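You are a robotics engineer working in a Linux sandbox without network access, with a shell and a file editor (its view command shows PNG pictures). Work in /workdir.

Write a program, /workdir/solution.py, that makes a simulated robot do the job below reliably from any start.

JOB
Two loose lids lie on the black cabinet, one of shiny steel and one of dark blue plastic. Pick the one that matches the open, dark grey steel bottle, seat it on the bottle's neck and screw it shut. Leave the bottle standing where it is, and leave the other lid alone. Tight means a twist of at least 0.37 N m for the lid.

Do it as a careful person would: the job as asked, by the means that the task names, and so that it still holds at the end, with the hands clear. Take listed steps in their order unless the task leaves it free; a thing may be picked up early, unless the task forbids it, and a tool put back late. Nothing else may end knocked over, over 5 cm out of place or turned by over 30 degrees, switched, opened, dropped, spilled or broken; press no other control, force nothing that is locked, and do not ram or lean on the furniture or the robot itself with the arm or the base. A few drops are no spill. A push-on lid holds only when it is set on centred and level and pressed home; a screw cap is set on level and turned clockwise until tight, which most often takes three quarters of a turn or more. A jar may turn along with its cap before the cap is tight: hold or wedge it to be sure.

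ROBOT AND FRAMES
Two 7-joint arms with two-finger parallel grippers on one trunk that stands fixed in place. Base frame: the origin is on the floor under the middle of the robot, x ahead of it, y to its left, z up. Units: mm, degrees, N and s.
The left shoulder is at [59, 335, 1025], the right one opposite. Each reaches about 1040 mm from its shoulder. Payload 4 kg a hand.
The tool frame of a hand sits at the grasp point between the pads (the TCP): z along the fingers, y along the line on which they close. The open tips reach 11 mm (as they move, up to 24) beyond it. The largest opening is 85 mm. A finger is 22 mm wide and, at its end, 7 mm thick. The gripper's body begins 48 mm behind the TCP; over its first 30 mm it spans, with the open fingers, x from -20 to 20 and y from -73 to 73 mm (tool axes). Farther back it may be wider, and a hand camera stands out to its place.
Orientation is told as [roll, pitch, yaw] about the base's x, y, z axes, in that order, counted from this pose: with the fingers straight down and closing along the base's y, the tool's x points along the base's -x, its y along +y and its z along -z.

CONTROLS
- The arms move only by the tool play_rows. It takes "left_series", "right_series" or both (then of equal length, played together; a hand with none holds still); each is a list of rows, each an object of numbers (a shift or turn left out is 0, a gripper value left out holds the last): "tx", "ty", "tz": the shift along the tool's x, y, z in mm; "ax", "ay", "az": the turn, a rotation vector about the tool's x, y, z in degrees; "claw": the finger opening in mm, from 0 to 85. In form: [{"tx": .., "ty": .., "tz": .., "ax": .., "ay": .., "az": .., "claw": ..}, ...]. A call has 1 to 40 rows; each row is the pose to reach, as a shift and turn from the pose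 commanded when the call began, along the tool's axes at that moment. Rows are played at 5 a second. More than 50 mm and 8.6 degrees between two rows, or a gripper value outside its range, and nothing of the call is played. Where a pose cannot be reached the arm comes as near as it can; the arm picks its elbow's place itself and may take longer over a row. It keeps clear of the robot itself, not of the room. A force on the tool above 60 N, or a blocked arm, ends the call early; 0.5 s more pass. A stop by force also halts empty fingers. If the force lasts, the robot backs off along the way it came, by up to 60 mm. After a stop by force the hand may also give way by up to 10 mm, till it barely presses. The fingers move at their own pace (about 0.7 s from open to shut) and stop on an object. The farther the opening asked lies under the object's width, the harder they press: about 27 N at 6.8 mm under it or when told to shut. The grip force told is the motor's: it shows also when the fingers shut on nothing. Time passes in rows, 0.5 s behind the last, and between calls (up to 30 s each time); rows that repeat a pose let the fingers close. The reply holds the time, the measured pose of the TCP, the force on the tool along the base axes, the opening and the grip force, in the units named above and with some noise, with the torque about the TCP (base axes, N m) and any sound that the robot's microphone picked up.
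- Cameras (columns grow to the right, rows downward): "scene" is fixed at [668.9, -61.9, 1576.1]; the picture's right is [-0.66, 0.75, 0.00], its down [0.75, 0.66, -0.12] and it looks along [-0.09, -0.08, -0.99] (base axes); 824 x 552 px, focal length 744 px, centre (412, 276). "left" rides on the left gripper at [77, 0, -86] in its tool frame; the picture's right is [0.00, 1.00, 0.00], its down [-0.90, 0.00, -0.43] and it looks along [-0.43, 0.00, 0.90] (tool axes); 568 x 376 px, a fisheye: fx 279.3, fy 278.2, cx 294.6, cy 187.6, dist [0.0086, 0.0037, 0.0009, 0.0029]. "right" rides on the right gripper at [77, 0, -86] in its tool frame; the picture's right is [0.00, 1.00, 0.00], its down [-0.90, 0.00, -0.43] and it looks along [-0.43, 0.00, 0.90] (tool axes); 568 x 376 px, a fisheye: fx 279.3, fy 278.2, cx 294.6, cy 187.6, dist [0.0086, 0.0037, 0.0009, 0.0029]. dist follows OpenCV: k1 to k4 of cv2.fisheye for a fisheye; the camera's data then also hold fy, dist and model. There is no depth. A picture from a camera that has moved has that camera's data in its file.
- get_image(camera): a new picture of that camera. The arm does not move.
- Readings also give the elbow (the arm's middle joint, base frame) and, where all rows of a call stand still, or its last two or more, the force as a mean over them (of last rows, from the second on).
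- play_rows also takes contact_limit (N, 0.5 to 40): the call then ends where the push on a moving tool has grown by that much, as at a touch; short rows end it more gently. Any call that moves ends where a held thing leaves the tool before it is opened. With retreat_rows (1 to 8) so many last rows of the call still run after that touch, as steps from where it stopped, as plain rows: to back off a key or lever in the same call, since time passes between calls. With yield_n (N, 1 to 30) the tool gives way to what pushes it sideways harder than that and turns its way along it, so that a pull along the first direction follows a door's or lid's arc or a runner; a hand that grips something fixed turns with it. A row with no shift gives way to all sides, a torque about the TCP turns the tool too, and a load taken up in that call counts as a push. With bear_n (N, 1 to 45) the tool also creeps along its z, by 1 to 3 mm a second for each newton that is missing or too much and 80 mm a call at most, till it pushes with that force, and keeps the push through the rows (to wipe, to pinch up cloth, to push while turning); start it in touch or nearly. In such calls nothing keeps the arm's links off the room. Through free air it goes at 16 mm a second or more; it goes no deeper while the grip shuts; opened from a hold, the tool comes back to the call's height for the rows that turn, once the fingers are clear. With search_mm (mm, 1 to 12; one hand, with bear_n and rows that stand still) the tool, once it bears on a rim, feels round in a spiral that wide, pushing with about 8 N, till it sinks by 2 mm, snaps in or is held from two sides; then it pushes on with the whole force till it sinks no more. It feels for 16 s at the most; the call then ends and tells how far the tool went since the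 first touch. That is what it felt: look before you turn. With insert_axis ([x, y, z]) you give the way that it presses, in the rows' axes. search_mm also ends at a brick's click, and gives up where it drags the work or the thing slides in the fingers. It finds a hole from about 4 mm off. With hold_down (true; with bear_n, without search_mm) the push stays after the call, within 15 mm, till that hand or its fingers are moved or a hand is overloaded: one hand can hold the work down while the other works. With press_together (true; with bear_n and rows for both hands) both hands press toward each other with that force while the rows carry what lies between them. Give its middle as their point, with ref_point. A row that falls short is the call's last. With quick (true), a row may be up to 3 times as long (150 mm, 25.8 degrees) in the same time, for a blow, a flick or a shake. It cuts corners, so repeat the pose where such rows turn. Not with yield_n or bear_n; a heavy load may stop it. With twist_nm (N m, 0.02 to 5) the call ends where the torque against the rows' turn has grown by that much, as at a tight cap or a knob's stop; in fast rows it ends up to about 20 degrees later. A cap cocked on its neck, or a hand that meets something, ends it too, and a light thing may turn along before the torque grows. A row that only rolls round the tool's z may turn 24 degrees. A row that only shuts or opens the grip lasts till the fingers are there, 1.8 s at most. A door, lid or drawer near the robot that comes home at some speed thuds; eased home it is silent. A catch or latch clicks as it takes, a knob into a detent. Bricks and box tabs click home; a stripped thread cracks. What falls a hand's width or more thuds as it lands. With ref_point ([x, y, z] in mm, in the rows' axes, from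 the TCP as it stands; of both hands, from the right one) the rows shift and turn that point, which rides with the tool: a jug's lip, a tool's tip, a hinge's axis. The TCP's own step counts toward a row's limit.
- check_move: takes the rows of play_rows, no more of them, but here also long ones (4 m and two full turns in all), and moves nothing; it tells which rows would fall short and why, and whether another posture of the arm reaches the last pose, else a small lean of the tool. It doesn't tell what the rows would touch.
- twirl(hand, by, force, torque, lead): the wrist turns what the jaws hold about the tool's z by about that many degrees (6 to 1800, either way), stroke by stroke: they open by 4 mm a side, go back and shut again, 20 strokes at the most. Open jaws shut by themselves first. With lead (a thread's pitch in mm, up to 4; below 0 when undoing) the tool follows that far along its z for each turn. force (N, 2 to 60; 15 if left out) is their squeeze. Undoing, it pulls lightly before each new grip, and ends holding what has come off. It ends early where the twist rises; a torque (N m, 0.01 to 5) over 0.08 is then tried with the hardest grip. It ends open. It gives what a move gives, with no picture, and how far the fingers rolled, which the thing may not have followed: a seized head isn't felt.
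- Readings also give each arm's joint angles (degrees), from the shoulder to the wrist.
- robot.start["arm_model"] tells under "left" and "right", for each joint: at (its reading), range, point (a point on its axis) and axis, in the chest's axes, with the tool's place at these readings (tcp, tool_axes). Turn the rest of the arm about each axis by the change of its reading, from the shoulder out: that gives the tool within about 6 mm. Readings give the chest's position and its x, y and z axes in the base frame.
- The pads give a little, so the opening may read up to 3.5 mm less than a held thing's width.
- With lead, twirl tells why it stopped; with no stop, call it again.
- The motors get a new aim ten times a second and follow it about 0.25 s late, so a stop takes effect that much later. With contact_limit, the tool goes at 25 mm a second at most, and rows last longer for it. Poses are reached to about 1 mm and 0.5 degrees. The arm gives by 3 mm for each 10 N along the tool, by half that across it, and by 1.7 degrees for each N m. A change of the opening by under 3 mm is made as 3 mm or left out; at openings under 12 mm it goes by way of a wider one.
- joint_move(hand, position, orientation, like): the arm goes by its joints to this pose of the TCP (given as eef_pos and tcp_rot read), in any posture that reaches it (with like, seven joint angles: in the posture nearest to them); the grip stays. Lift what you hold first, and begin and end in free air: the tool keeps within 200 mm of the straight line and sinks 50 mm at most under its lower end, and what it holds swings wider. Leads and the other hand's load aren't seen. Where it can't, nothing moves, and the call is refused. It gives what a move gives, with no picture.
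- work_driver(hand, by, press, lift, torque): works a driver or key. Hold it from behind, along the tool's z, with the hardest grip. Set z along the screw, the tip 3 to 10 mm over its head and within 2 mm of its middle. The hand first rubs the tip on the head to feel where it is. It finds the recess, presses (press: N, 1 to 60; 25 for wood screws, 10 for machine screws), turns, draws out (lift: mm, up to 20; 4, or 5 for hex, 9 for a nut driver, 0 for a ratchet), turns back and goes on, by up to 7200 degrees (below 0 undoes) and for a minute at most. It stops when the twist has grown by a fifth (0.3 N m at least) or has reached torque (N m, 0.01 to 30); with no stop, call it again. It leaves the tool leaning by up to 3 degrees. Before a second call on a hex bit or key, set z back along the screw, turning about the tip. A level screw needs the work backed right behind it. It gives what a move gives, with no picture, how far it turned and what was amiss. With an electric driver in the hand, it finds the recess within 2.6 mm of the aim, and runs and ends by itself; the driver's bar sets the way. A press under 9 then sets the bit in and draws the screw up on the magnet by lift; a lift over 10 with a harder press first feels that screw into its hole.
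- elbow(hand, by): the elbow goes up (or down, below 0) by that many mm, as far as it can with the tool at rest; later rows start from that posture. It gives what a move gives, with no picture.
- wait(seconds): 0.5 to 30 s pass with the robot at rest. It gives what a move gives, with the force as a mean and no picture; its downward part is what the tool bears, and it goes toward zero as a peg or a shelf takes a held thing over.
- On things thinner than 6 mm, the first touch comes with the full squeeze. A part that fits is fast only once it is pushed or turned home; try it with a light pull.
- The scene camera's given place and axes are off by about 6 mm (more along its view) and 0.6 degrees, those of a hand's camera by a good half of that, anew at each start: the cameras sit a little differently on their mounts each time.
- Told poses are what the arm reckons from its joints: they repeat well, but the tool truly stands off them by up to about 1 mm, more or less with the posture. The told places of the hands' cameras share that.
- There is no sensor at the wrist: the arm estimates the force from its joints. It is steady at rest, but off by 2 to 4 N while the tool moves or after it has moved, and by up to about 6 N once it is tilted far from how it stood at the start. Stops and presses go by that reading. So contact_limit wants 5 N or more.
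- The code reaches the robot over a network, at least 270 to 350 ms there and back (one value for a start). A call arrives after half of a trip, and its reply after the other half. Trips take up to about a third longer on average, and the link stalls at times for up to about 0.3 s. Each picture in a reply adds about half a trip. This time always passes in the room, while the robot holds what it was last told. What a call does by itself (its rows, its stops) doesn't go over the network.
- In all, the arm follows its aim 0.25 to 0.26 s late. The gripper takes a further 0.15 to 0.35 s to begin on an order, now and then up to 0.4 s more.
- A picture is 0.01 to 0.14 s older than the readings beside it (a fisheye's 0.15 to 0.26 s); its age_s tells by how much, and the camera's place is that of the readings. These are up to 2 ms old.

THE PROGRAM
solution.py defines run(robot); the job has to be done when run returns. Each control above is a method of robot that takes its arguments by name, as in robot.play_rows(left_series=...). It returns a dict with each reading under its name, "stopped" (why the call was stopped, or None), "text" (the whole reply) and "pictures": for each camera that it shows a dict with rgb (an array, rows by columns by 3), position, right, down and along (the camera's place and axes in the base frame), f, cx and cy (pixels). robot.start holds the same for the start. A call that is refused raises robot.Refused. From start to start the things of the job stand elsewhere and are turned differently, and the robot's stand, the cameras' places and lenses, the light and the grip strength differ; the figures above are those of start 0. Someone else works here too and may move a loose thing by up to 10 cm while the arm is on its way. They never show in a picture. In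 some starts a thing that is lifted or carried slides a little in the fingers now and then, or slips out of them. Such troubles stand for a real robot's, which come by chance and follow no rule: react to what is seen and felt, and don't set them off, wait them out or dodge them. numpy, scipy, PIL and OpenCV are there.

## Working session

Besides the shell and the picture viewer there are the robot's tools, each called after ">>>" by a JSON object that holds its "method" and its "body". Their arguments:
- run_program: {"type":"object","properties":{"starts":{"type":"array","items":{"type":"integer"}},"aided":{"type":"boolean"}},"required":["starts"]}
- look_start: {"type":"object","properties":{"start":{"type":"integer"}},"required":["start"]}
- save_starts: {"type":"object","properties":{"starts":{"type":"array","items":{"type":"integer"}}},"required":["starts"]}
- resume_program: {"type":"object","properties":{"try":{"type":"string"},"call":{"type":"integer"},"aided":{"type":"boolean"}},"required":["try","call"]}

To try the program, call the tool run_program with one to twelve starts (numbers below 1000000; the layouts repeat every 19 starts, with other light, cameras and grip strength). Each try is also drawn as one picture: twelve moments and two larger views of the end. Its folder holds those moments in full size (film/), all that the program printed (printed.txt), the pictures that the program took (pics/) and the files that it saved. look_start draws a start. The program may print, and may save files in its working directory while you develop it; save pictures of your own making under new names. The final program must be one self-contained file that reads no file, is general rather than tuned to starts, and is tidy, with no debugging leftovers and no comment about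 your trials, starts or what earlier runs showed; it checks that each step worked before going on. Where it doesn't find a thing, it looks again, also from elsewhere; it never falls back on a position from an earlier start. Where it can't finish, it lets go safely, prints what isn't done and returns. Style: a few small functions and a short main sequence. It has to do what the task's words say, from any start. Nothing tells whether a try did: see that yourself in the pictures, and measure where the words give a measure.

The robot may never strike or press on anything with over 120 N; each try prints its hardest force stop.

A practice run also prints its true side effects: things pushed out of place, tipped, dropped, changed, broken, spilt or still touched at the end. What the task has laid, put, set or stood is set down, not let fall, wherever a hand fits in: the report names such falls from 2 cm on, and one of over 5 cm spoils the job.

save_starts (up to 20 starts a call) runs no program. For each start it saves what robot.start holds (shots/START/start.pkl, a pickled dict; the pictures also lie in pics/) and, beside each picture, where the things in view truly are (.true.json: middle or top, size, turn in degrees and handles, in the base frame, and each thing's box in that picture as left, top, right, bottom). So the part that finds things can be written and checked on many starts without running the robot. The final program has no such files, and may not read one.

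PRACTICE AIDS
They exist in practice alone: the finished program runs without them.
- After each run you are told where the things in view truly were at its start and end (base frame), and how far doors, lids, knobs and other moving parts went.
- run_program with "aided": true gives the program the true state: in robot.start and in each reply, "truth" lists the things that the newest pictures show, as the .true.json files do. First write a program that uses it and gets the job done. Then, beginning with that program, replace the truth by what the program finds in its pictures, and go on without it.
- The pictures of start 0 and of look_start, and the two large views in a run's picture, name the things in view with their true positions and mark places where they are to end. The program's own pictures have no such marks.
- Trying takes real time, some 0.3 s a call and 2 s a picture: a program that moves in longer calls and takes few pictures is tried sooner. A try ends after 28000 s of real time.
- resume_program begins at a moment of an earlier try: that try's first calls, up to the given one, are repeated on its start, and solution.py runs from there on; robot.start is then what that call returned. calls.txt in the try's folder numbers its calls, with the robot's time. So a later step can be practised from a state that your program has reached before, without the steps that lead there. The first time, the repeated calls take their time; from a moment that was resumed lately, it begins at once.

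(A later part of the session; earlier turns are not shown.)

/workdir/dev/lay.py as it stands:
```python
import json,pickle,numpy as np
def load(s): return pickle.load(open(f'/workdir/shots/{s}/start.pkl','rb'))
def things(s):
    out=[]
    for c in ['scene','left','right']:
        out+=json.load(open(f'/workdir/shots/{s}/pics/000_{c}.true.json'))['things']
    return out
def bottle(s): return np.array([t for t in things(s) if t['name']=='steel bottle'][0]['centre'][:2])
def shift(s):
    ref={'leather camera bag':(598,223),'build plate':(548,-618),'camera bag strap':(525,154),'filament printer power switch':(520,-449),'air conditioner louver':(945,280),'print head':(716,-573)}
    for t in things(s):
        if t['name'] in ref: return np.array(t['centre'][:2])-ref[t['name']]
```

View /workdir/dev/z.png

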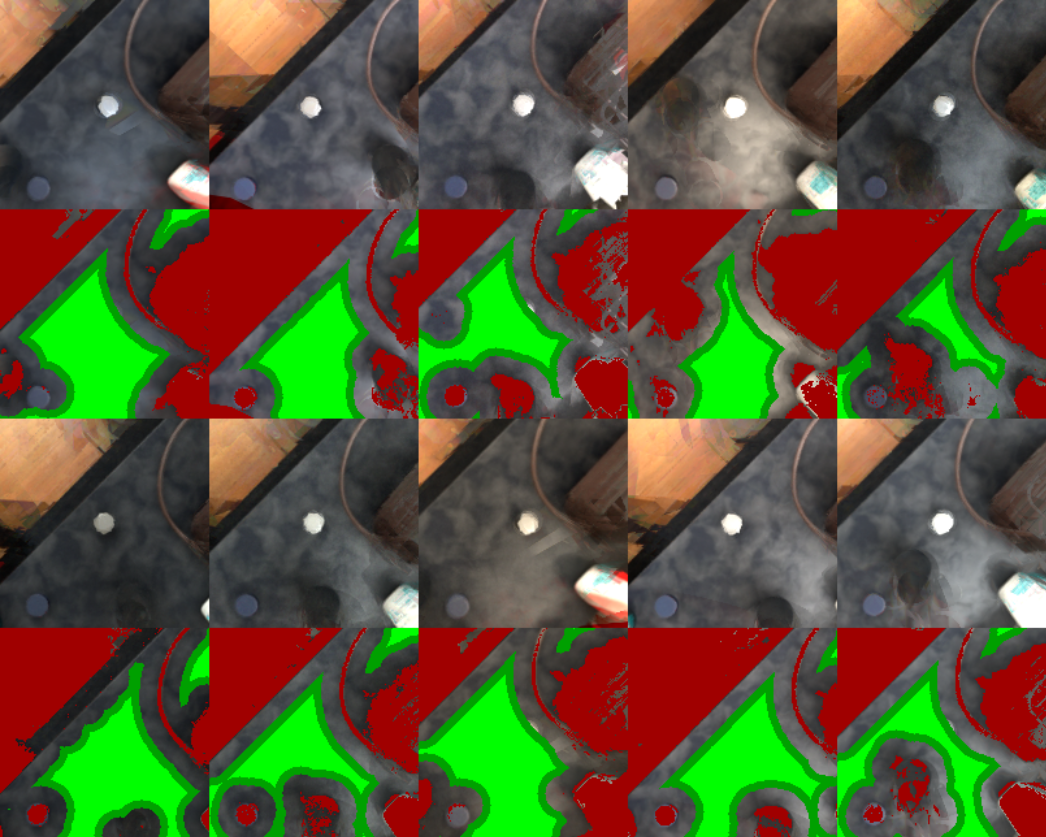

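```bash
cd /workdir && wc -l dev/sol.py && cat dev/sol.py
```

```text
615 dev/sol.py
"""Put the steel lid on the open steel bottle and screw it tight.

One hand, the turner, surveys the cabinet with its camera, picks the lid up and sets it on the neck.
The other hand then holds the bottle while the turner screws the lid down, stroke by stroke.
Units are mm, degrees, N and N m, in the base frame. A pose is (position, matrix of the tool's axes).
"""
from collections import namedtuple

import cv2
import numpy as np
from scipy import ndimage
from scipy.optimize import least_squares
from scipy.spatial.distance import cdist
from scipy.spatial.transform import Rotation

# The job
CABINET = 580                    # height of the cabinet's top
LID_WIDTH, LID_HEIGHT = 38, 28
BOTTLE = ((36, 700), (26, 746), (19, 793), (16, 823))  # outline: (radius, height)
RIM = BOTTLE[-1][1]
SEATED = RIM + 7                 # top of the lid where it lies loose on the neck
TIGHT = 0.37

# The robot
UP = np.array([0, 0, 1.0])
TOOL_DOWN = np.diag([-1.0, 1, -1])  # the tool's axes at roll = pitch = yaw = 0
CAMERA = np.array([77, 0, -86.0])   # hand camera in the tool frame
WRIST, REACH = 310, 700             # from the wrist to the TCP; from the shoulder to the wrist, with a margin
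SAFE = 930                          # a TCP this high passes over all that stands on the cabinet
TOUCH = 8                           # a push that ends a careful move
BRUSH = 10                          # crowding at which the hand would brush the bottle
LID_OPEN, LID_AHEAD = 54, 18        # opening round the lid; how far its middle lies beyond the TCP
HOLD_HEIGHT, HOLD_LEAN = 706, 62    # where and how the bottle is held
STROKE, TIP = 60, 73                # one turn of the lid on the neck; one that tips a fallen lid over


class Failed(Exception):
    """The job can't go on."""


# ---------------------------------------------------------------- pictures

# A round thing seen from above: its contrast pattern, its edge's radius, and +1 if that edge brightens outward.
Mark = namedtuple("Mark", "name contrast radius sign")
LID = Mark("steel lid", lambda ring: ring(0, 8, 15).min(0) - ring(23, 26).max(0), 18.8, -1)
ANY_WAY_UP = LID._replace(contrast=lambda ring: ring(10, 14, 17).max(0) - ring(25, 28).max(0))
NECK = Mark("bottle's neck", lambda ring: ring(14, 15, 16).max(0) - ring(0, 5, 10).max(0), 14.25, 1)

# How the lid lies on the cabinet. axis is the heading of its axis if it lies on its side, else None.
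Lie = namedtuple("Lie", "top upright axis")


def project(pic, points):
    """Column and row at which the picture shows these points."""
    d = points - np.asarray(pic["position"])
    x, y, z = d @ pic["right"], d @ pic["down"], d @ pic["along"]
    if pic.get("model") == "fisheye":
        r = np.hypot(x, y) + 1e-9
        angle = np.arctan2(r, z)
        scale = angle * np.polyval([*pic["dist"][::-1], 1], angle ** 2) / r
    else:
        scale = 1 / np.maximum(z, 1e-6)
    return np.array([pic["cx"] + pic["f"] * x * scale, pic["cy"] + pic.get("fy", pic["f"]) * y * scale])


def sample(pic, image, points):
    """The image's values at a 2-D array of points; NaN outside it."""
    return cv2.remap(np.float32(image), *np.float32(project(pic, points)), cv2.INTER_LINEAR, borderValue=np.nan)


def brightness(pic, points):
    return np.log(sample(pic, pic["rgb"].min(2), points) + 15)


def level_grid(centre, span, step=1.0):
    x, y = np.mgrid[-span:span + step / 2:step, -span:span + step / 2:step]
    return centre + np.dstack([x, y, 0 * x])


def compass(count):
    """Level unit vectors all round."""
    a = np.arange(count) * 2 * np.pi / count
    return np.c_[np.cos(a), np.sin(a), 0 * a]


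def spot(pics, mark, near, span):
    """The place within span of near, at its height, that looks most like the mark in the pictures, and its contrast."""
    def likeness(plan):
        contrasts = [mark.contrast(lambda *radii: np.array([np.roll(plan, np.int32(np.rint(-r * way[:2])), (0, 1)) for r in radii]))
                     for way in compass(20)]
        weakest = np.sort(np.nan_to_num(contrasts, nan=-1), 0)[1:8].mean(0)
        return cv2.GaussianBlur(weakest, (0, 0), 1)[28:-28, 28:-28]

    grid = level_grid(near, span + 28)
    score = np.quantile([likeness(brightness(pic, grid)) for pic in pics], 0.25, axis=0)
    return grid[28:-28, 28:-28].reshape(-1, 3)[score.argmax()], score.max()


def fit_circle(pic, mark, centre, reach=3):
    """Centre and radius of the mark's edge within reach of centre, and the share of the edge that lies on it."""
    ways, radius = compass(72), mark.radius
    offsets = np.arange(-2 * reach, 2 * reach + 0.05, 0.1)
    trials = np.mgrid[-1:1:13j, -1:1:13j, -0.4:0.4:7j].reshape(3, -1).T
    for scale in (reach, reach / 3, reach / 10):
        rays = np.nan_to_num(sample(pic, pic["rgb"].min(2), centre + ways[:, None] * (radius + offsets)[:, None]))
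        edges = ndimage.gaussian_filter1d(mark.sign * rays, 4, order=1, mode="nearest")
        edges /= edges.max(1, keepdims=True).clip(0.3)
        crossings = np.searchsorted(offsets, scale * (trials[:, :2] @ ways[:, :2].T + trials[:, 2:]) - 0.05)
        votes = edges[np.arange(len(ways)), crossings].clip(0)
        best = votes.sum(1).argmax()
        centre, radius = centre + scale * trials[best] * (1, 1, 0), radius + scale * trials[best, 2]
    return centre, radius, np.mean(votes[best] > 0.4)


def find(pic, mark, near, span, contrast=0.45, misfit=0.9):
    """The mark's centre within span of near, at its height, or None."""
    rough, score = spot([pic], mark, near, span)
    centre, radius, share = fit_circle(pic, mark, rough)
    return centre if score > contrast and share > 0.6 and abs(radius - mark.radius) < misfit else None


def lid_lie(pic, near, span):
    """How the lid lies within span of near, or None. Upside down it shows a rim, on its side ribs along its axis."""
    rough, score = spot([pic], ANY_WAY_UP, near, span)
    top, radius, share = fit_circle(pic, LID, rough, reach=5)
    if share > 0.8 and abs(radius - LID.radius) < 1.5:
        rays = brightness(pic, top + compass(36)[:, None] * np.arange(8, 19)[:, None])
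        return Lie(top, np.median(rays[:, 8:].max(1) - rays[:, :8].min(1)) < 0.25, None)
    dx, dy = np.gradient(brightness(pic, level_grid(rough, 9, 0.3)))
    ribs = (dy - 1j * dx) ** 2
    if score > 0.3 and abs(ribs.sum()) > 0.5 * abs(ribs).sum():
        return Lie(rough, False, np.angle(ribs.sum(), deg=True) / 2)
    return None


def remounted(pic, mount):
    """The picture with its camera shifted and turned by the six numbers of mount."""
    axes = np.column_stack([pic["right"], pic["down"], pic["along"]])
    right, down, along = (axes @ Rotation.from_rotvec(mount[3:], degrees=True).as_matrix()).T
    return dict(pic, position=pic["position"] + axes @ mount[:3], right=right, down=down, along=along)


def calibrate(tracks):
    """The camera mount at which each track's sightings, (picture, point) of one thing, agree best."""
    def misfit(v):
        pixels = [project(remounted(pic, v[:6]), np.r_[place, point[2]]) - project(pic, point)
                  for place, track in zip(v[6:].reshape(-1, 2), tracks) for pic, point in track]
        return np.r_[v[:3] / 3.5, v[3:6] / 0.35, np.ravel(pixels) / 0.5]
    guess = np.r_[np.zeros(6), np.ravel([track[-1][1][:2] for track in tracks])]
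    return least_squares(misfit, guess, loss="soft_l1").x[:6]


def relief(pics, centre):
    """Top points of what stands round centre, found as the heights at which the pictures agree."""
    def blur(image, sigma=2):
        return cv2.GaussianBlur(np.float32(image), (0, 0), sigma)

    images = [np.log(pic["rgb"].mean(2) + 25) for pic in pics]
    images = [blur(image, 0.7) - blur(image, 3) for image in images]
    for pic, image in zip(pics, images):
        image[int(pic["cy"]) + 45:] = np.nan  # the fingers
    heights, scores = np.arange(CABINET - 40, SAFE - 40, 6.0), []
    for height in heights:
        grid = level_grid(np.r_[centre[:2], height], 350, 2.5)
        views = np.array([sample(pic, image, grid) for pic, image in zip(pics, images)])
        count = blur(np.isfinite(views).sum(0))
        views = np.array([view / np.sqrt(blur(view ** 2) + 0.015 ** 2) for view in np.nan_to_num(views)])
        scores.append(blur(views.sum(0) ** 2 - (views ** 2).sum(0)) / np.maximum(count * (count - 1), 24))
    grid[..., 2] = heights[np.argmax(scores, 0)]
    patches = ndimage.label((np.max(scores, 0) > 0.38) & (grid[..., 2] > CABINET + 15))[0]
    solid = (patches > 0) & (np.bincount(patches.ravel())[patches] > 25)
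    return grid[::2, ::2][solid[::2, ::2]]


# ---------------------------------------------------------------- arms

def aim(heading, lean):
    """Tool axes with the fingers leaning from straight down toward heading, and the camera on top."""
    return Rotation.from_euler("yz", [lean, heading + 180], degrees=True).as_matrix() @ TOOL_DOWN


def apart(a, b):
    return np.linalg.norm((a - b)[..., :2], axis=-1)


class Arm:
    def __init__(self, robot, name):
        self.robot, self.name, self.side = robot, name, 1 if name == "left" else -1
        self.shoulder = np.array([59, 335 * self.side, 1025])
        self.mount = np.zeros(6)
        self.reply = robot.start
        self.goal = self.pose()  # the commanded pose, from which rows count
        self.way_in = None       # poses from the safe height down to the last grasp

    def read(self, key):
        return np.array(self.reply[f"{self.name}_{key}"], float)

    def pose(self):
        return self.read("eef_pos"), Rotation.from_euler("xyz", self.read("tcp_rot"), degrees=True).as_matrix() @ TOOL_DOWN

    def play(self, rows, **options):
        self.reply = self.robot.play_rows(**{self.name + "_series": rows}, **options)

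    def move(self, *poses, step=40, **options):
        """Go through the poses in straight lines; True if the last is reached."""
        origin, frame = position, axes = self.goal
        rows = []
        for to, to_axes in poses:
            turn = Rotation.from_matrix(axes.T @ to_axes).as_rotvec(degrees=True)
            count = int(max(np.linalg.norm(to - position) / step, np.linalg.norm(turn) / 8)) + 1
            for part in np.arange(1, count + 1) / count:
                turned = Rotation.from_matrix(frame.T @ axes) * Rotation.from_rotvec(turn * part, degrees=True)
                row = np.r_[frame.T @ (position + (to - position) * part - origin), turned.as_rotvec(degrees=True)]
                rows.append(dict(zip(("tx", "ty", "tz", "ax", "ay", "az"), row.tolist())))
            position, axes = to, to_axes
        self.play(rows, **options)
        now, now_axes = self.pose()
        turned = Rotation.from_matrix(axes.T @ now_axes).magnitude() < np.radians(4)
        reached = turned and not self.reply["stopped"] and np.linalg.norm(now - position) < 8
        self.goal = position if reached else now, axes if turned else now_axes
        return reached

    def rise(self, height=SAFE):
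        position, axes = self.goal
        return position[2] >= height or self.move((np.r_[position[:2], height], axes))

    def swing(self, position, axes, like):
        """Go by the joints, into the posture nearest to like."""
        angles = Rotation.from_matrix(axes @ TOOL_DOWN).as_euler("xyz", degrees=True)
        self.reply = self.robot.joint_move(hand=self.name, position=list(position), orientation=angles.tolist(), like=like)
        self.goal = np.array(position, float), axes

    def grip(self, opening):
        """Set the fingers and tell the gap that they reach."""
        self.play([{"claw": opening}])
        return self.read("finger_gap")

    def look(self):
        return remounted(self.robot.get_image(camera=self.name)["pictures"][self.name], self.mount)

    def heading(self, point):
        return np.degrees(np.arctan2(*(point - self.shoulder)[1::-1]))

    def reaches(self, position, axes, reach=REACH):
        return np.linalg.norm(position - WRIST * axes[:, 2] - self.shoulder) < reach

    def lean(self, point, turn=0):
        """The least lean at which the TCP reaches the point, turned that far from the arm's own heading."""
        return next((lean for lean in range(20, 52) if self.reaches(point, aim(self.heading(point) + turn, lean))), 52)

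    def view(self, camera, turn=0):
        """A picture from that camera position."""
        axes = aim(self.heading(camera) + turn, self.lean(camera - 110 * UP, turn))
        self.move((camera - axes @ CAMERA, axes))
        return self.look()

    def locate(self, mark, near, height=1060, or_else=None, **limits):
        """Find the mark from above: near where it last was, then from other places and farther afield."""
        self.rise()
        pics = []
        for shift, span in (((-50, 0), 130), ((-90, 90), 200), ((-90, -90), 200), ((30, 0), 260), ((-170, 0), 260)):
            pics.append(self.view(np.r_[near[:2] + shift, height]))
            found = find(pics[-1], mark, near, span, **limits)
            if found is not None:
                return found
        if or_else:
            found, score = spot(pics, or_else, near, 300)
            print("DBG fallen", found.round(), round(score, 2))
            if score > 0.25:
                return found
        raise Failed(f"the {mark.name} is not to be seen")


# ---------------------------------------------------------------- ways in

def hand_shape(opening):
    """Balls (x, y, z, radius) in the tool frame that make up the fingers, knuckles, camera and wrist."""
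    y, tip = opening / 2, 31 - 0.28 * opening
    half = [(7, y + 3, tip, 4), (-7, y + 3, tip, 4), (0, y + 3, -8, 9), (0, y + 8, -28, 14), (0, 43 + y / 4, -52, 20),
            (0, 43 + y / 4, -70, 20), (0, 15, -68, 20), (77, 5, -100, 28), (65, 25, -178, 28)]
    wrist = [(0, 0, z, 38 if z > -150 else 47) for z in range(-115, -360, -35)]
    return np.vstack([half, np.multiply(half, (1, -1, 1, 1)), wrist])


def crowding(opening, axes, path, obstacles):
    """How much of the obstacles, each solid from its top point down, comes close to a hand that follows the path."""
    shape = hand_shape(opening)
    stations = np.vstack([np.linspace(a, b, 7) for a, b in zip(path, path[1:])])
    balls = (stations[:, None] + shape[:, :3] @ axes.T).reshape(-1, 3)
    gaps = np.hypot(cdist(balls[:, :2], obstacles[:, :2]), np.maximum(balls[:, 2:] - obstacles[:, 2], 0))
    gaps = (gaps - np.tile(shape[:, 3], len(stations))[:, None]).min(0)
    return np.exp(-np.maximum(gaps, 0) / 6).sum()


def way_in(grasp, axes, run):
    """Path down from the safe height and then along the fingers, for the last run, to the grasp."""
    standoff = grasp - run * axes[:, 2]
    return [np.r_[standoff[:2], SAFE], standoff, grasp]


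def lid_grasp(top, axes):
    """Where the TCP is when it holds a lid with its top here."""
    return top - LID_HEIGHT / 2 * UP - LID_AHEAD * axes[:, 2]


def bottle_outline(neck):
    return np.vstack([np.r_[neck[:2], height] + radius * compass(100) for radius, height in BOTTLE])


def askew(heading, axis, period):
    """How far the heading is from the axis, if both repeat after period; 0 where there is no axis."""
    return 0 if axis is None else abs((heading - axis + period / 2) % period - period / 2)


def plan_pick(arm, lid, axis, neck, room, tried):
    """Heading, lean and path that keep the hand clearest; the lean must also do for the way to the neck."""
    bottle, room = bottle_outline(neck), room[apart(room, lid) < 260]
    least, plans = arm.lean(neck + 40 * UP), []
    for turn in range(-90, 91, 10):
        for lean in range(least, 56, 10):
            heading = arm.heading(lid) + turn
            axes = aim(heading, lean)
            path = way_in(lid_grasp(lid, axes), axes, 60)
            if (all(arm.reaches(point, axes) for point in path) and all(abs(heading - h) > 15 for h in tried)
                    and askew(heading, axis, 90) <= 5 and crowding(LID_OPEN, axes, path, bottle) < BRUSH):
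                cost = crowding(LID_OPEN, axes, path, np.vstack([room, bottle])) + askew(heading, axis, 180) / 15
                plans.append((cost + (turn / 90) ** 2 + abs(lean - least - 10) / 100, heading, lean, path))
    if not plans:
        raise Failed("there is no free way to the lid")
    return min(plans, key=lambda plan: plan[0])[1:]


def plan_tip(arm, place, neck, room):
    """Heading and first lean of the stroke that tips the lid over at this place with the hand clearest."""
    obstacles, plans = np.vstack([room[apart(room, place) < 400], bottle_outline(neck)]), []
    for turn in range(-70, 71, 10):
        heading = arm.heading(place) + turn
        for first in range(0, 11, 2):
            arc = [aim(heading, lean) for lean in np.linspace(first, first + TIP, 5)]
            if all(arm.reaches(lid_grasp(place, axes), axes, REACH + 20) for axes in arc):
                cost = sum(crowding(LID_OPEN, axes, way_in(lid_grasp(place, axes), axes, 30), obstacles) for axes in arc)
                plans.append((cost + (turn / 40) ** 2 + first / 5, heading, first))
                break
    if not plans:
        raise Failed("there is no room to turn the fallen lid over")
    return min(plans)[1:]


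def hold_axes(heading):
    """Tool axes for holding the bottle, with the camera underneath, clear of the other hand."""
    return aim(heading, HOLD_LEAN) * (-1, -1, 1)


def plan_hold(arm, top, room, tried):
    """Heading and path to the bottle's body that keep the hand clearest."""
    obstacles, plans = room[apart(room, top) < 420], []
    for turn in range(-25, 61, 5):
        heading = arm.heading(top) - arm.side * turn
        axes = hold_axes(heading)
        path = way_in(np.r_[top[:2], HOLD_HEIGHT], axes, 80)
        if all(arm.reaches(point, axes) for point in path) and all(abs(heading - h) > 8 for h in tried):
            plans.append((crowding(85, axes, path, obstacles) + ((turn - 5) / 40) ** 2, heading, path))
    if not plans:
        raise Failed("there is no free way to hold the bottle")
    return min(plans, key=lambda plan: plan[0])[1:]


# ---------------------------------------------------------------- steps

def park(arm):
    arm.rise()
    arm.swing((400, 340 * arm.side, 1060), TOOL_DOWN, like=[-40, 15, -50, 100, 10, 75, 160])


def glance(robot, arms):
    """Rough places of the lid and the neck from the scene camera; the middle of the reach for what it doesn't show."""
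    middles = np.array([[700, 0, CABINET + LID_HEIGHT], [700, 0, RIM]], float)
    for attempt in range(2):
        pic = robot.get_image(camera="scene")["pictures"]["scene"]
        places = [find(pic, mark, middle, 250, misfit=2) for mark, middle in zip((LID, NECK), middles)]
        if attempt or all(place is not None for place in places):
            return [middle if place is None else place for place, middle in zip(places, middles)]
        for arm in arms:
            park(arm)


def survey(arm, lid, neck):
    """Look the place over, set the hand camera's mount right, and tell lid, neck and the obstacles round them."""
    arm.grip(85)
    arm.swing((480, 120 * arm.side, 1000), aim(-15 * arm.side, 25), like=[24, 10, -8, 110, 14, 36, -26])
    middle = np.r_[(lid + neck)[:2] / 2, 1070]
    shifts = [(x, y * (-1) ** k * arm.side, 0) for k, x in enumerate((-210, -110, -10)) for y in (110, 10, -90)]
    pics = [arm.view(middle + shift) for shift in shifts]
    neck = arm.locate(NECK, neck)
    pics += [arm.view(neck + (-30, 0, 190), turn) for turn in (-40, 40)]
    tracks = []
    for mark, near in ((LID, lid), (NECK, neck)):
        track = [(pic, point) for pic in pics if (point := find(pic, mark, near, 130)) is not None]
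        if track:
            usual = max((point for _, point in track), key=lambda a: sum(apart(a, b) < 12 for _, b in track))
            tracks.append([(pic, point) for pic, point in track if apart(point, usual) < 12])
    if tracks:
        arm.mount = calibrate(tracks)
    room = relief([remounted(pic, arm.mount) for pic in pics], middle - (40, 0, 0))
    return neck, room[(apart(room, lid) > 45) & (apart(room, neck) > 50)]


def holds(arm, width):
    return abs(arm.read("finger_gap") - (width - 1.5)) < 3.5 and arm.read("gripper_force") > 8


def take(arm, width):
    """Close gently on something this wide; True if it is held."""
    arm.grip(width - 3)
    return holds(arm, width)


def approach(arm, path, axes):
    """Go carefully down the path to its standoff; True if nothing was in the way."""
    arm.way_in = [(point, axes) for point in path]
    return arm.move(arm.way_in[0]) and arm.move(arm.way_in[1], contact_limit=TOUCH)


def let_go(arm, opening):
    """Open the fingers, back off along them and go up."""
    arm.grip(opening)
    position, axes = arm.goal
    if arm.way_in and position[2] < arm.way_in[1][0][2]:
        arm.move(arm.way_in[1], step=15)
    arm.rise()


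def pick_lid(arm, lid, neck, room):
    """Take the lid and lift it; tell how it lay, the lean of the grasp and where the neck was."""
    tried, axis = [], None
    for _ in range(7):
        neck, lid = arm.locate(NECK, neck), arm.locate(LID, lid, or_else=ANY_WAY_UP)
        heading, lean, path = plan_pick(arm, lid, axis, neck, room, tried)
        axes = aim(heading, lean)
        arm.grip(LID_OPEN)
        if not approach(arm, path, axes):
            tried.append(heading)
        elif (lie := lid_lie(arm.look(), lid, 10)) and askew(heading, axis := lie.axis, 90) < 15:
            if not arm.move((lid_grasp(lie.top, axes), axes), step=5, contact_limit=TOUCH):
                tried.append(heading)
            elif take(arm, LID_WIDTH if askew(heading, axis, 180) < 45 else LID_HEIGHT):
                arm.move((arm.goal[0] + 30 * UP, axes), step=15)
                return lie, lean, neck
        let_go(arm, LID_OPEN)
    raise Failed("the lid could not be picked up")


def set_down(arm, place, axes):
    """Carry the held lid to that place on the cabinet and lower it until it touches."""
    grasp = lid_grasp(place, axes)
    if arm.rise() and approach(arm, way_in(grasp, axes, 60), axes):
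        arm.move((grasp + 20 * UP, axes), (grasp - 2 * UP, axes), step=3, contact_limit=TOUCH - 2)


def set_upright(arm, lean, place, neck, room):
    """Set the held lid down at place and tip it over, a quarter turn at a time, until it stands upright."""
    heading, first = plan_tip(arm, place, neck, room)
    axes = aim(heading, lean)
    arc = [aim(heading, lean) for lean in np.linspace(first, first + TIP, 11)]
    beyond = place + 10 * aim(heading, 0)[:, 0]  # the lid topples backward
    set_down(arm, place, axes)
    for _ in range(5):
        arm.grip(LID_OPEN)
        arm.move((arm.goal[0] + 10 * UP, arm.goal[1]), arm.way_in[1], step=15)
        lie = lid_lie(arm.look(), place, 30)
        print("DBG lie", lie)
        if not lie or lie.upright or askew(heading, lie.axis, 180) > 15:
            return
        grasp = lid_grasp(lie.top, arc[0])
        arm.move((grasp + 40 * UP, arc[0]))
        if not (arm.move((grasp, arc[0]), step=5, contact_limit=TOUCH) and take(arm, LID_WIDTH)):
            return
        arm.move(*[(lid_grasp(beyond + 18 * UP, tilt), tilt) for tilt in arc])
        arm.move((lid_grasp(beyond, arc[-1]), arc[-1]), step=3, contact_limit=TOUCH)


def lid_in_hand(arm, pic):
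    """From the TCP to the middle of the held lid's top, as the picture shows it; None if it doesn't."""
    position, axes = arm.pose()
    centre, radius, share = fit_circle(pic, LID, 2 * position - lid_grasp(position, axes), reach=6)
    top = pic["position"] + (centre - pic["position"]) * (LID.radius - 0.2) / radius
    print("DBG inhand", (top - (2 * position - lid_grasp(position, axes))).round(1), round(radius, 2), round(share, 2))
    return top - position if share > 0.5 else None


def lower_lid(arm, seat, axes, feel):
    """Lower the TCP to seat, feeling round for the neck if asked to; True if the lid has gone on."""
    target = seat
    arm.move((np.r_[seat[:2], arm.goal[0][2]], axes), (seat + 34 * UP, axes), step=15)
    for height, options in ((26, {}), (-1, {"contact_limit": TOUCH - 2})):
        target = target + (seat - arm.pose()[0]) * (0.8, 0.8, 0) * (height > 0)
        arm.move((target + height * UP, axes), step=2, **options)
    print("DBG seat", (arm.pose()[0] - seat).round(1))
    if feel and arm.pose()[0][2] > seat[2] + 5:
        arm.play([{}] * 5, bear_n=8, search_mm=4, insert_axis=(-axes[2]).tolist())
        arm.goal = arm.pose()[0], axes
        print("DBG search", (arm.pose()[0] - seat).round(1))
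    return arm.pose()[0][2] < seat[2] + 10


def seat_lid(arm, lean, neck):
    """Set the held lid on the neck and let go of it, unless it is lost or won't go on; tell where the neck was."""
    for attempt in range(6):
        axes = aim(arm.heading(neck), lean)
        hover = lid_grasp(neck + 70 * UP, axes) - 70 * aim(arm.heading(neck), 0)[:, 0]
        if not (holds(arm, LID_WIDTH) and arm.rise(hover[2])):
            break
        arm.move((hover, axes), step=25)
        pic = arm.look()
        offset = lid_in_hand(arm, pic)
        if offset is None or not holds(arm, LID_WIDTH):
            break
        seen = find(pic, NECK, neck, 130)
        if seen is None:
            neck = arm.locate(NECK, neck)
        elif apart(seen, neck) > 10:
            neck = seen
        elif lower_lid(arm, np.r_[seen[:2], SEATED] - offset, axes, feel=attempt > 1):
            let_go(arm, LID_OPEN)
    return neck


def hold_bottle(holder, turner, top, room):
    """Close the holder round the bottle's body, watched by the turner's camera; tell where the lid's top is."""
    tried = []
    holder.grip(85)
    holder.swing((580, 230 * holder.side, 1020), hold_axes(-12 * holder.side), like=[20, 45, 10, 125, 0, -40, 160])
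    for _ in range(5):
        top = turner.locate(LID, top, height=1140, contrast=0.2, misfit=1.5)
        heading, path = plan_hold(holder, top, room, tried)
        if not approach(holder, path, hold_axes(heading)):
            tried.append(heading)
        elif (seen := find(turner.look(), LID, top, 3, contrast=0.1, misfit=1.5)) is not None and apart(seen, top) < 2:
            if not holder.move(holder.way_in[2], step=5, contact_limit=TOUCH - 2):
                tried.append(heading)
            elif holder.grip(0) and holds(holder, 2 * BOTTLE[0][0]):
                return top
        let_go(holder, 85)
    raise Failed("the bottle could not be held")


def screw_tight(turner, holder, top):
    """Turn the lid clockwise in strokes until two in a row end with the twist of a tight lid."""
    def twist():
        return (turner.reply[turner.name + "_torque"][2] - turner.reply[holder.name + "_torque"][2]) / 2

    own, lean = turner.heading(top), turner.lean(top, STROKE / 2)
    top = find(turner.view(top + (-20, 0, 190)), LID, top, 10, contrast=0.1, misfit=1.5)
    if top is None:
        raise Failed("the lid is not on the neck")
    arc = [aim(heading, lean) for heading in own + np.linspace(STROKE / 2, -STROKE / 2, 9)]
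    start = lid_grasp(top, arc[0])
    turner.move((start + 60 * UP, arc[0]))
    if not turner.move((start, arc[0]), step=5, contact_limit=TOUCH):
        raise Failed("the fingers don't get round the lid")
    twists = [0]
    for stroke in range(1, 25):
        if not (turner.grip(0) and holds(turner, LID_WIDTH) and holds(holder, 2 * BOTTLE[0][0])):
            raise Failed("the lid or the bottle is not held")
        poses = [(lid_grasp(top - min(0.5 * stroke, 3.5) * UP, axes), axes) for axes in arc]
        turner.move(*poses[1:])
        loaded = twist()
        turner.grip(LID_OPEN - 6)
        twists.append(loaded - twist())
        if min(twists[-2:]) > TIGHT:
            print("DBG twists", np.round(twists[1:], 2), "lean", lean)
            return
        turner.move(*poses[-2::-1])
    print("DBG twists", np.round(twists[1:], 2))
    raise Failed("the lid does not get tight")


def bring_lid(arm, lid, neck, room):
    """Pick the lid up and seat it, afresh if it is lost or won't go on; tell where its top is."""
    home = None  # where the lid first lay: a free place within easy reach
    for _ in range(8):
        lie, lean, neck = pick_lid(arm, lid, neck, room)
        lid = home = lie.top if home is None else home
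        try:
            if lie.upright:
                neck = seat_lid(arm, lean, neck)
            else:
                set_upright(arm, lean, home, neck, room)
        finally:
            if arm.read("gripper_force") > 8:
                set_down(arm, lie.top, arm.way_in[0][1])
            let_go(arm, LID_OPEN)
        top = find(arm.view(neck + (-40, 0, 230)), LID, np.r_[neck[:2], SEATED], 130, contrast=0.1, misfit=1.5)
        if top is not None:
            return top
    raise Failed("the lid could not be seated on the neck")


def run(robot):
    left, right = Arm(robot, "left"), Arm(robot, "right")
    lid, neck = glance(robot, (left, right))
    turner, holder = (right, left) if neck[1] < -90 else (left, right)
    try:
        park(holder)
        neck, room = survey(turner, lid, neck)
        top = bring_lid(turner, lid, neck, room)
        top = hold_bottle(holder, turner, top, room)
        screw_tight(turner, holder, top)
        print("Done: the lid is screwed tight.")
    except (Failed, robot.Refused) as trouble:
        print(f"Not done, the bottle is not shut tight: {trouble}.")
    let_go(turner, LID_OPEN)
    turner.rise(1030)
    let_go(holder, 85)
    turner.look()
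```

```bash
cd /workdir && cat dev/wrap.py && cat dev/sum.sh && cat dev/t14.py && cat dev/t15.py && ls . dev runs 2>/dev/null | head -150
```

```text
# ---- development wrapper
import pickle, traceback, builtins, time as _time
_run, _LOG, _OUT = run, [], []
def print(*a, **k):
    s = " ".join(map(str, a)); _OUT.append(s)
    if not s.startswith(("DBG", " ")): builtins.print(s)
class _Proxy:
    def __init__(s, robot): s._r, s.start, s.Refused, s.n, s.last = robot, robot.start, robot.Refused, 0, robot.start
    def __getattr__(s, name):
        def call(**k):
            import sys
            f = sys._getframe(1); names = []
            while f and f.f_code.co_name != 'run': names.append(f.f_code.co_name); f = f.f_back
            r = getattr(s._r, name)(**k); s.n += 1
            who = '/'.join(n for n in names[::-1] if n not in ('play', '<listcomp>'))
            if name == 'get_image':
                tr = [t for t in r.get('truth', []) if t['name'] == 'steel bottle' or t.get('size') == [38, 38, 28]]
                _LOG.append((who, k['camera'], {a: b for a, b in s.last.items() if a not in ('pictures', 'text', 'truth', 'arm_model')}, r['pictures'][k['camera']], tr))
                _OUT.append(f"  {s.n:3d} {who} pic{len(_LOG)-1} " + ' '.join(f"{t['name'][:3]}{[round(c) for c in t['centre']]}y{t['yaw']:.0f}t{t['tilt']}" for t in tr))
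            elif 'left_eef_pos' in r:
                s.last = r
                h = k.get('hand') or ('left' if 'left_series' in k else 'right')
                extra = [l for l in r['text'].split('\n') if not l.startswith(('time', 'left_', 'right_', 'chest', 'right joints', 'left joints'))]
                _OUT.append(f"  {s.n:3d} {r['time']:.0f}s {who} {h[0]} p{r[h+'_eef_pos']} r{[round(a,1) for a in r[h+'_tcp_rot']]} F{r[h+'_wrist_force']} g{r[h+'_finger_gap']}/{r[h+'_gripper_force']} q{[round(a) for a in r[h+'_joint angles']]}" + (f" !! {extra}" if extra else ''))
            return r
        return call
def _spy(name, show):
    f = globals()[name]
    def g(*a, **k):
        t = _time.process_time(); r = f(*a, **k); _OUT.append(f"DBG {name} {show(a, r)} ({_time.process_time()-t:.1f}s)"); _SAVE.setdefault(name, []).append(r); return r
    globals()[name] = g
_SAVE = {}
_spy('calibrate', lambda a, r: f"{[len(t) for t in a[0]]} {r.round(2)}")
_spy('relief', lambda a, r: len(r))
_spy('plan_pick', lambda a, r: f"lid{a[1].round(1)} axis {a[2] and round(a[2])} neck{a[3].round(1)} heading {r[0]:.0f} lean {r[1]}")
_spy('plan_tip', lambda a, r: f"own {a[0].heading(a[1]):.0f} heading {r[0]:.0f} first {r[1]}")
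_spy('lid_lie', lambda a, r: r and f"{r.top.round(1)} up {r.upright} axis {r.axis and round(r.axis)}")
_spy('plan_hold', lambda a, r: f"top{a[1].round(1)} heading {r[0]:.0f}")
def run(robot):
    try: _run(_Proxy(robot))
    except Exception: s = traceback.format_exc(); _OUT.append(s); builtins.print(s[-300:])
    finally:
        open('trace.txt', 'w').write('\n'.join(_OUT) + '\n'); pickle.dump((_LOG, _SAVE), open('log.pkl', 'wb'))
#!/bin/bash
# summary of runs with the given prefix
for d in $(ls -d /workdir/runs/$1_start* | sort -V); do echo "== $(basename $d)"; grep -E "^DBG (cal|plan|inh|seat|search|twist|note|lid_lie|fallen)|!!|^Not|^Trace|Error" $d/trace.txt | sed -E 's/^DBG //; s/ \([0-9.]+s\)//; s/ r\[.* !! / !! /; s/ +/ /g' | cut -c1-${2:-150}; done
import sys; sys.path.insert(0,'/workdir/dev')
from tiles import *
from sol import *
import collections
np.set_printoptions(linewidth=200,suppress=True,precision=1)
D=[d for d in data('02[01]_*') if d[4]['tilt'] in (0,90,180)]+[d for d in data('01[37]_*') if d[5] and d[4]['centre'][2]==594 and d[4]['tilt']==0 and 'pick_lid' in d[2]]
n=collections.Counter()
for run,i,who,pic,t,seen,r,cam in D:
    c=np.r_[t['centre'][:2],608.]; dist=np.linalg.norm(c-pic['position'])
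    if not 150<dist<300: continue
    for span in (10,30):
        l=lid_lie(pic,c,span); got=None if l is None else 0 if l.upright else 180 if l.axis is None else 90
        n[t['tilt'],got,span]+=1
        if got==90 and span==30: print(f"{askew(r[cam+'_tcp_rot'][2],l.axis,180):.0f}",end=' ')
        if got!=t['tilt']: print('\nBAD',run,i,span,l)
    for off in ((70,0,0),(0,70,0),(0,-70,0)):
        l=lid_lie(pic,c+off,10); n['empty',l is None]+=1
print(n)
# planner costs on the logged rooms
class R: start=None
import lay
for f in sorted(glob.glob('/workdir/runs/01[37]_*/log.pkl')):
    L,S=pickle.load(open(f,'rb')); 
    l=[x for x in L if x[0].startswith('bring_lid/pick_lid/look')][0]; R.start=l[2]; arm=Arm(R,l[1])
    lid=np.r_[[t for t in l[4] if t['name']=='lid'][0]['centre'][:2],608.]; neck=np.r_[[t for t in l[4] if t['name']!='lid'][0]['centre'][:2],823.]
    room=S['relief'][0]; room=room[(apart(room,lid)>45)&(apart(room,neck)>50)]
    h,lean,path=plan_pick(arm,lid,None,neck,room,[]); th,first=plan_tip(arm,lid,neck,room)
    tb=max(crowding(54,a,way_in(lid_grasp(lid,a),a,30),bottle_outline(neck)) for a in [aim(th,x) for x in np.linspace(first,first+73,5)])
    tr=max(crowding(54,a,way_in(lid_grasp(lid,a),a,30),room) for a in [aim(th,x) for x in np.linspace(first,first+73,5)])
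    print(f.split('/')[-2],arm.name,f"own {arm.heading(lid):.0f} pick {h:.0f}/{lean} bottle {crowding(54,aim(h,lean),path,bottle_outline(neck)):.1f} | tip {th:.0f}/{first} bottle {tb:.1f} room {tr:.1f}")
import pickle,sys,numpy as np,cv2,glob,warnings,time
warnings.simplefilter('ignore')
sys.path.insert(0,'/workdir/dev')
from sol import *
def bare(pics, lid):
    grid = level_grid(np.r_[lid[:2], CABINET], 200, 2.5)
    colours = np.log(np.nanmedian([sample(pic, pic["rgb"], grid) for pic in pics], 0) + 15)
    odd = np.abs(colours - cv2.medianBlur(np.float32(colours),5)*0 - np.nanmedian(colours[apart(grid, lid) < 60], 0))
    hue = np.ptp(colours - np.nanmedian(colours[apart(grid, lid) < 60], 0), axis=2)
    plain = (odd.max(2) < A) & (hue < B) | (apart(grid, lid) < 32)
    return grid, ndimage.distance_transform_edt(plain) * 2.5, colours
A,B=float(sys.argv[1]),float(sys.argv[2])
rows=[]
for f in sorted(glob.glob('/workdir/runs/01[37]_*/log.pkl')):
    L,S=pickle.load(open(f,'rb'))
    pics=[remounted(l[3],S['calibrate'][0]) for l in L if l[0]=='survey/view/look']
    l=[x for x in L if x[0].startswith('bring_lid/pick_lid/look')][0]
    lid=np.r_[[t for t in l[4] if t['name']=='lid'][0]['centre'][:2],608.]
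    t=time.time(); g,d,c=bare(pics,lid)
    im=np.uint8(np.clip((np.exp(np.nan_to_num(c))-15)*1.6,0,255))[...,::-1].copy()
    m=im.copy(); m[d==0]=(0,0,160); m[d>35]=(0,160,0); m[d>50]=(0,255,0)
    rows.append(np.vstack([im,m]))
print(time.time()-t)
cv2.imwrite('/workdir/dev/z.png',cv2.resize(np.vstack([np.hstack(rows[:5]),np.hstack(rows[5:])]),None,fx=1.3,fy=1.3))
.:
dev
pics
runs
shots
solution.py
start0

dev:
__pycache__
cam.py
common.py
det.py
exp_base.py
exp_data.py
exp_deep.py
exp_slip.py
exp_survey.py
exp_tip.py
exp_tol.py
exp_tol2.py
kin.py
lay.py
m0.png
m1.png
m2.png
mont.py
per.py
room.py
sol.py
sol_v1.py
sum.sh
t1.py
t10.py
t11.py
t12.py
t13.py
t14.py
t15.py
t2.py
t3.py
t4.py
t5.py
t6.py
t7.py
t8.py
t9.py
tiles.py
wrap.py
z.png

runs:
002_start0
003_start0
004_start0
005_start0
006_start0
007_start0
008_start1
008_start11
008_start12
008_start9
009_start1
009_start12
009_start9
010_start0
010_start12
011_start12
012_start12
013_start1
013_start11
013_start4
013_start9
014_start1
015_start1
016_start1
017_start0
017_start2
017_start3
017_start5
017_start6
017_start7
018_start6
019_start6
020_start6
021_start21
021_start27
021_start35
021_start36
```

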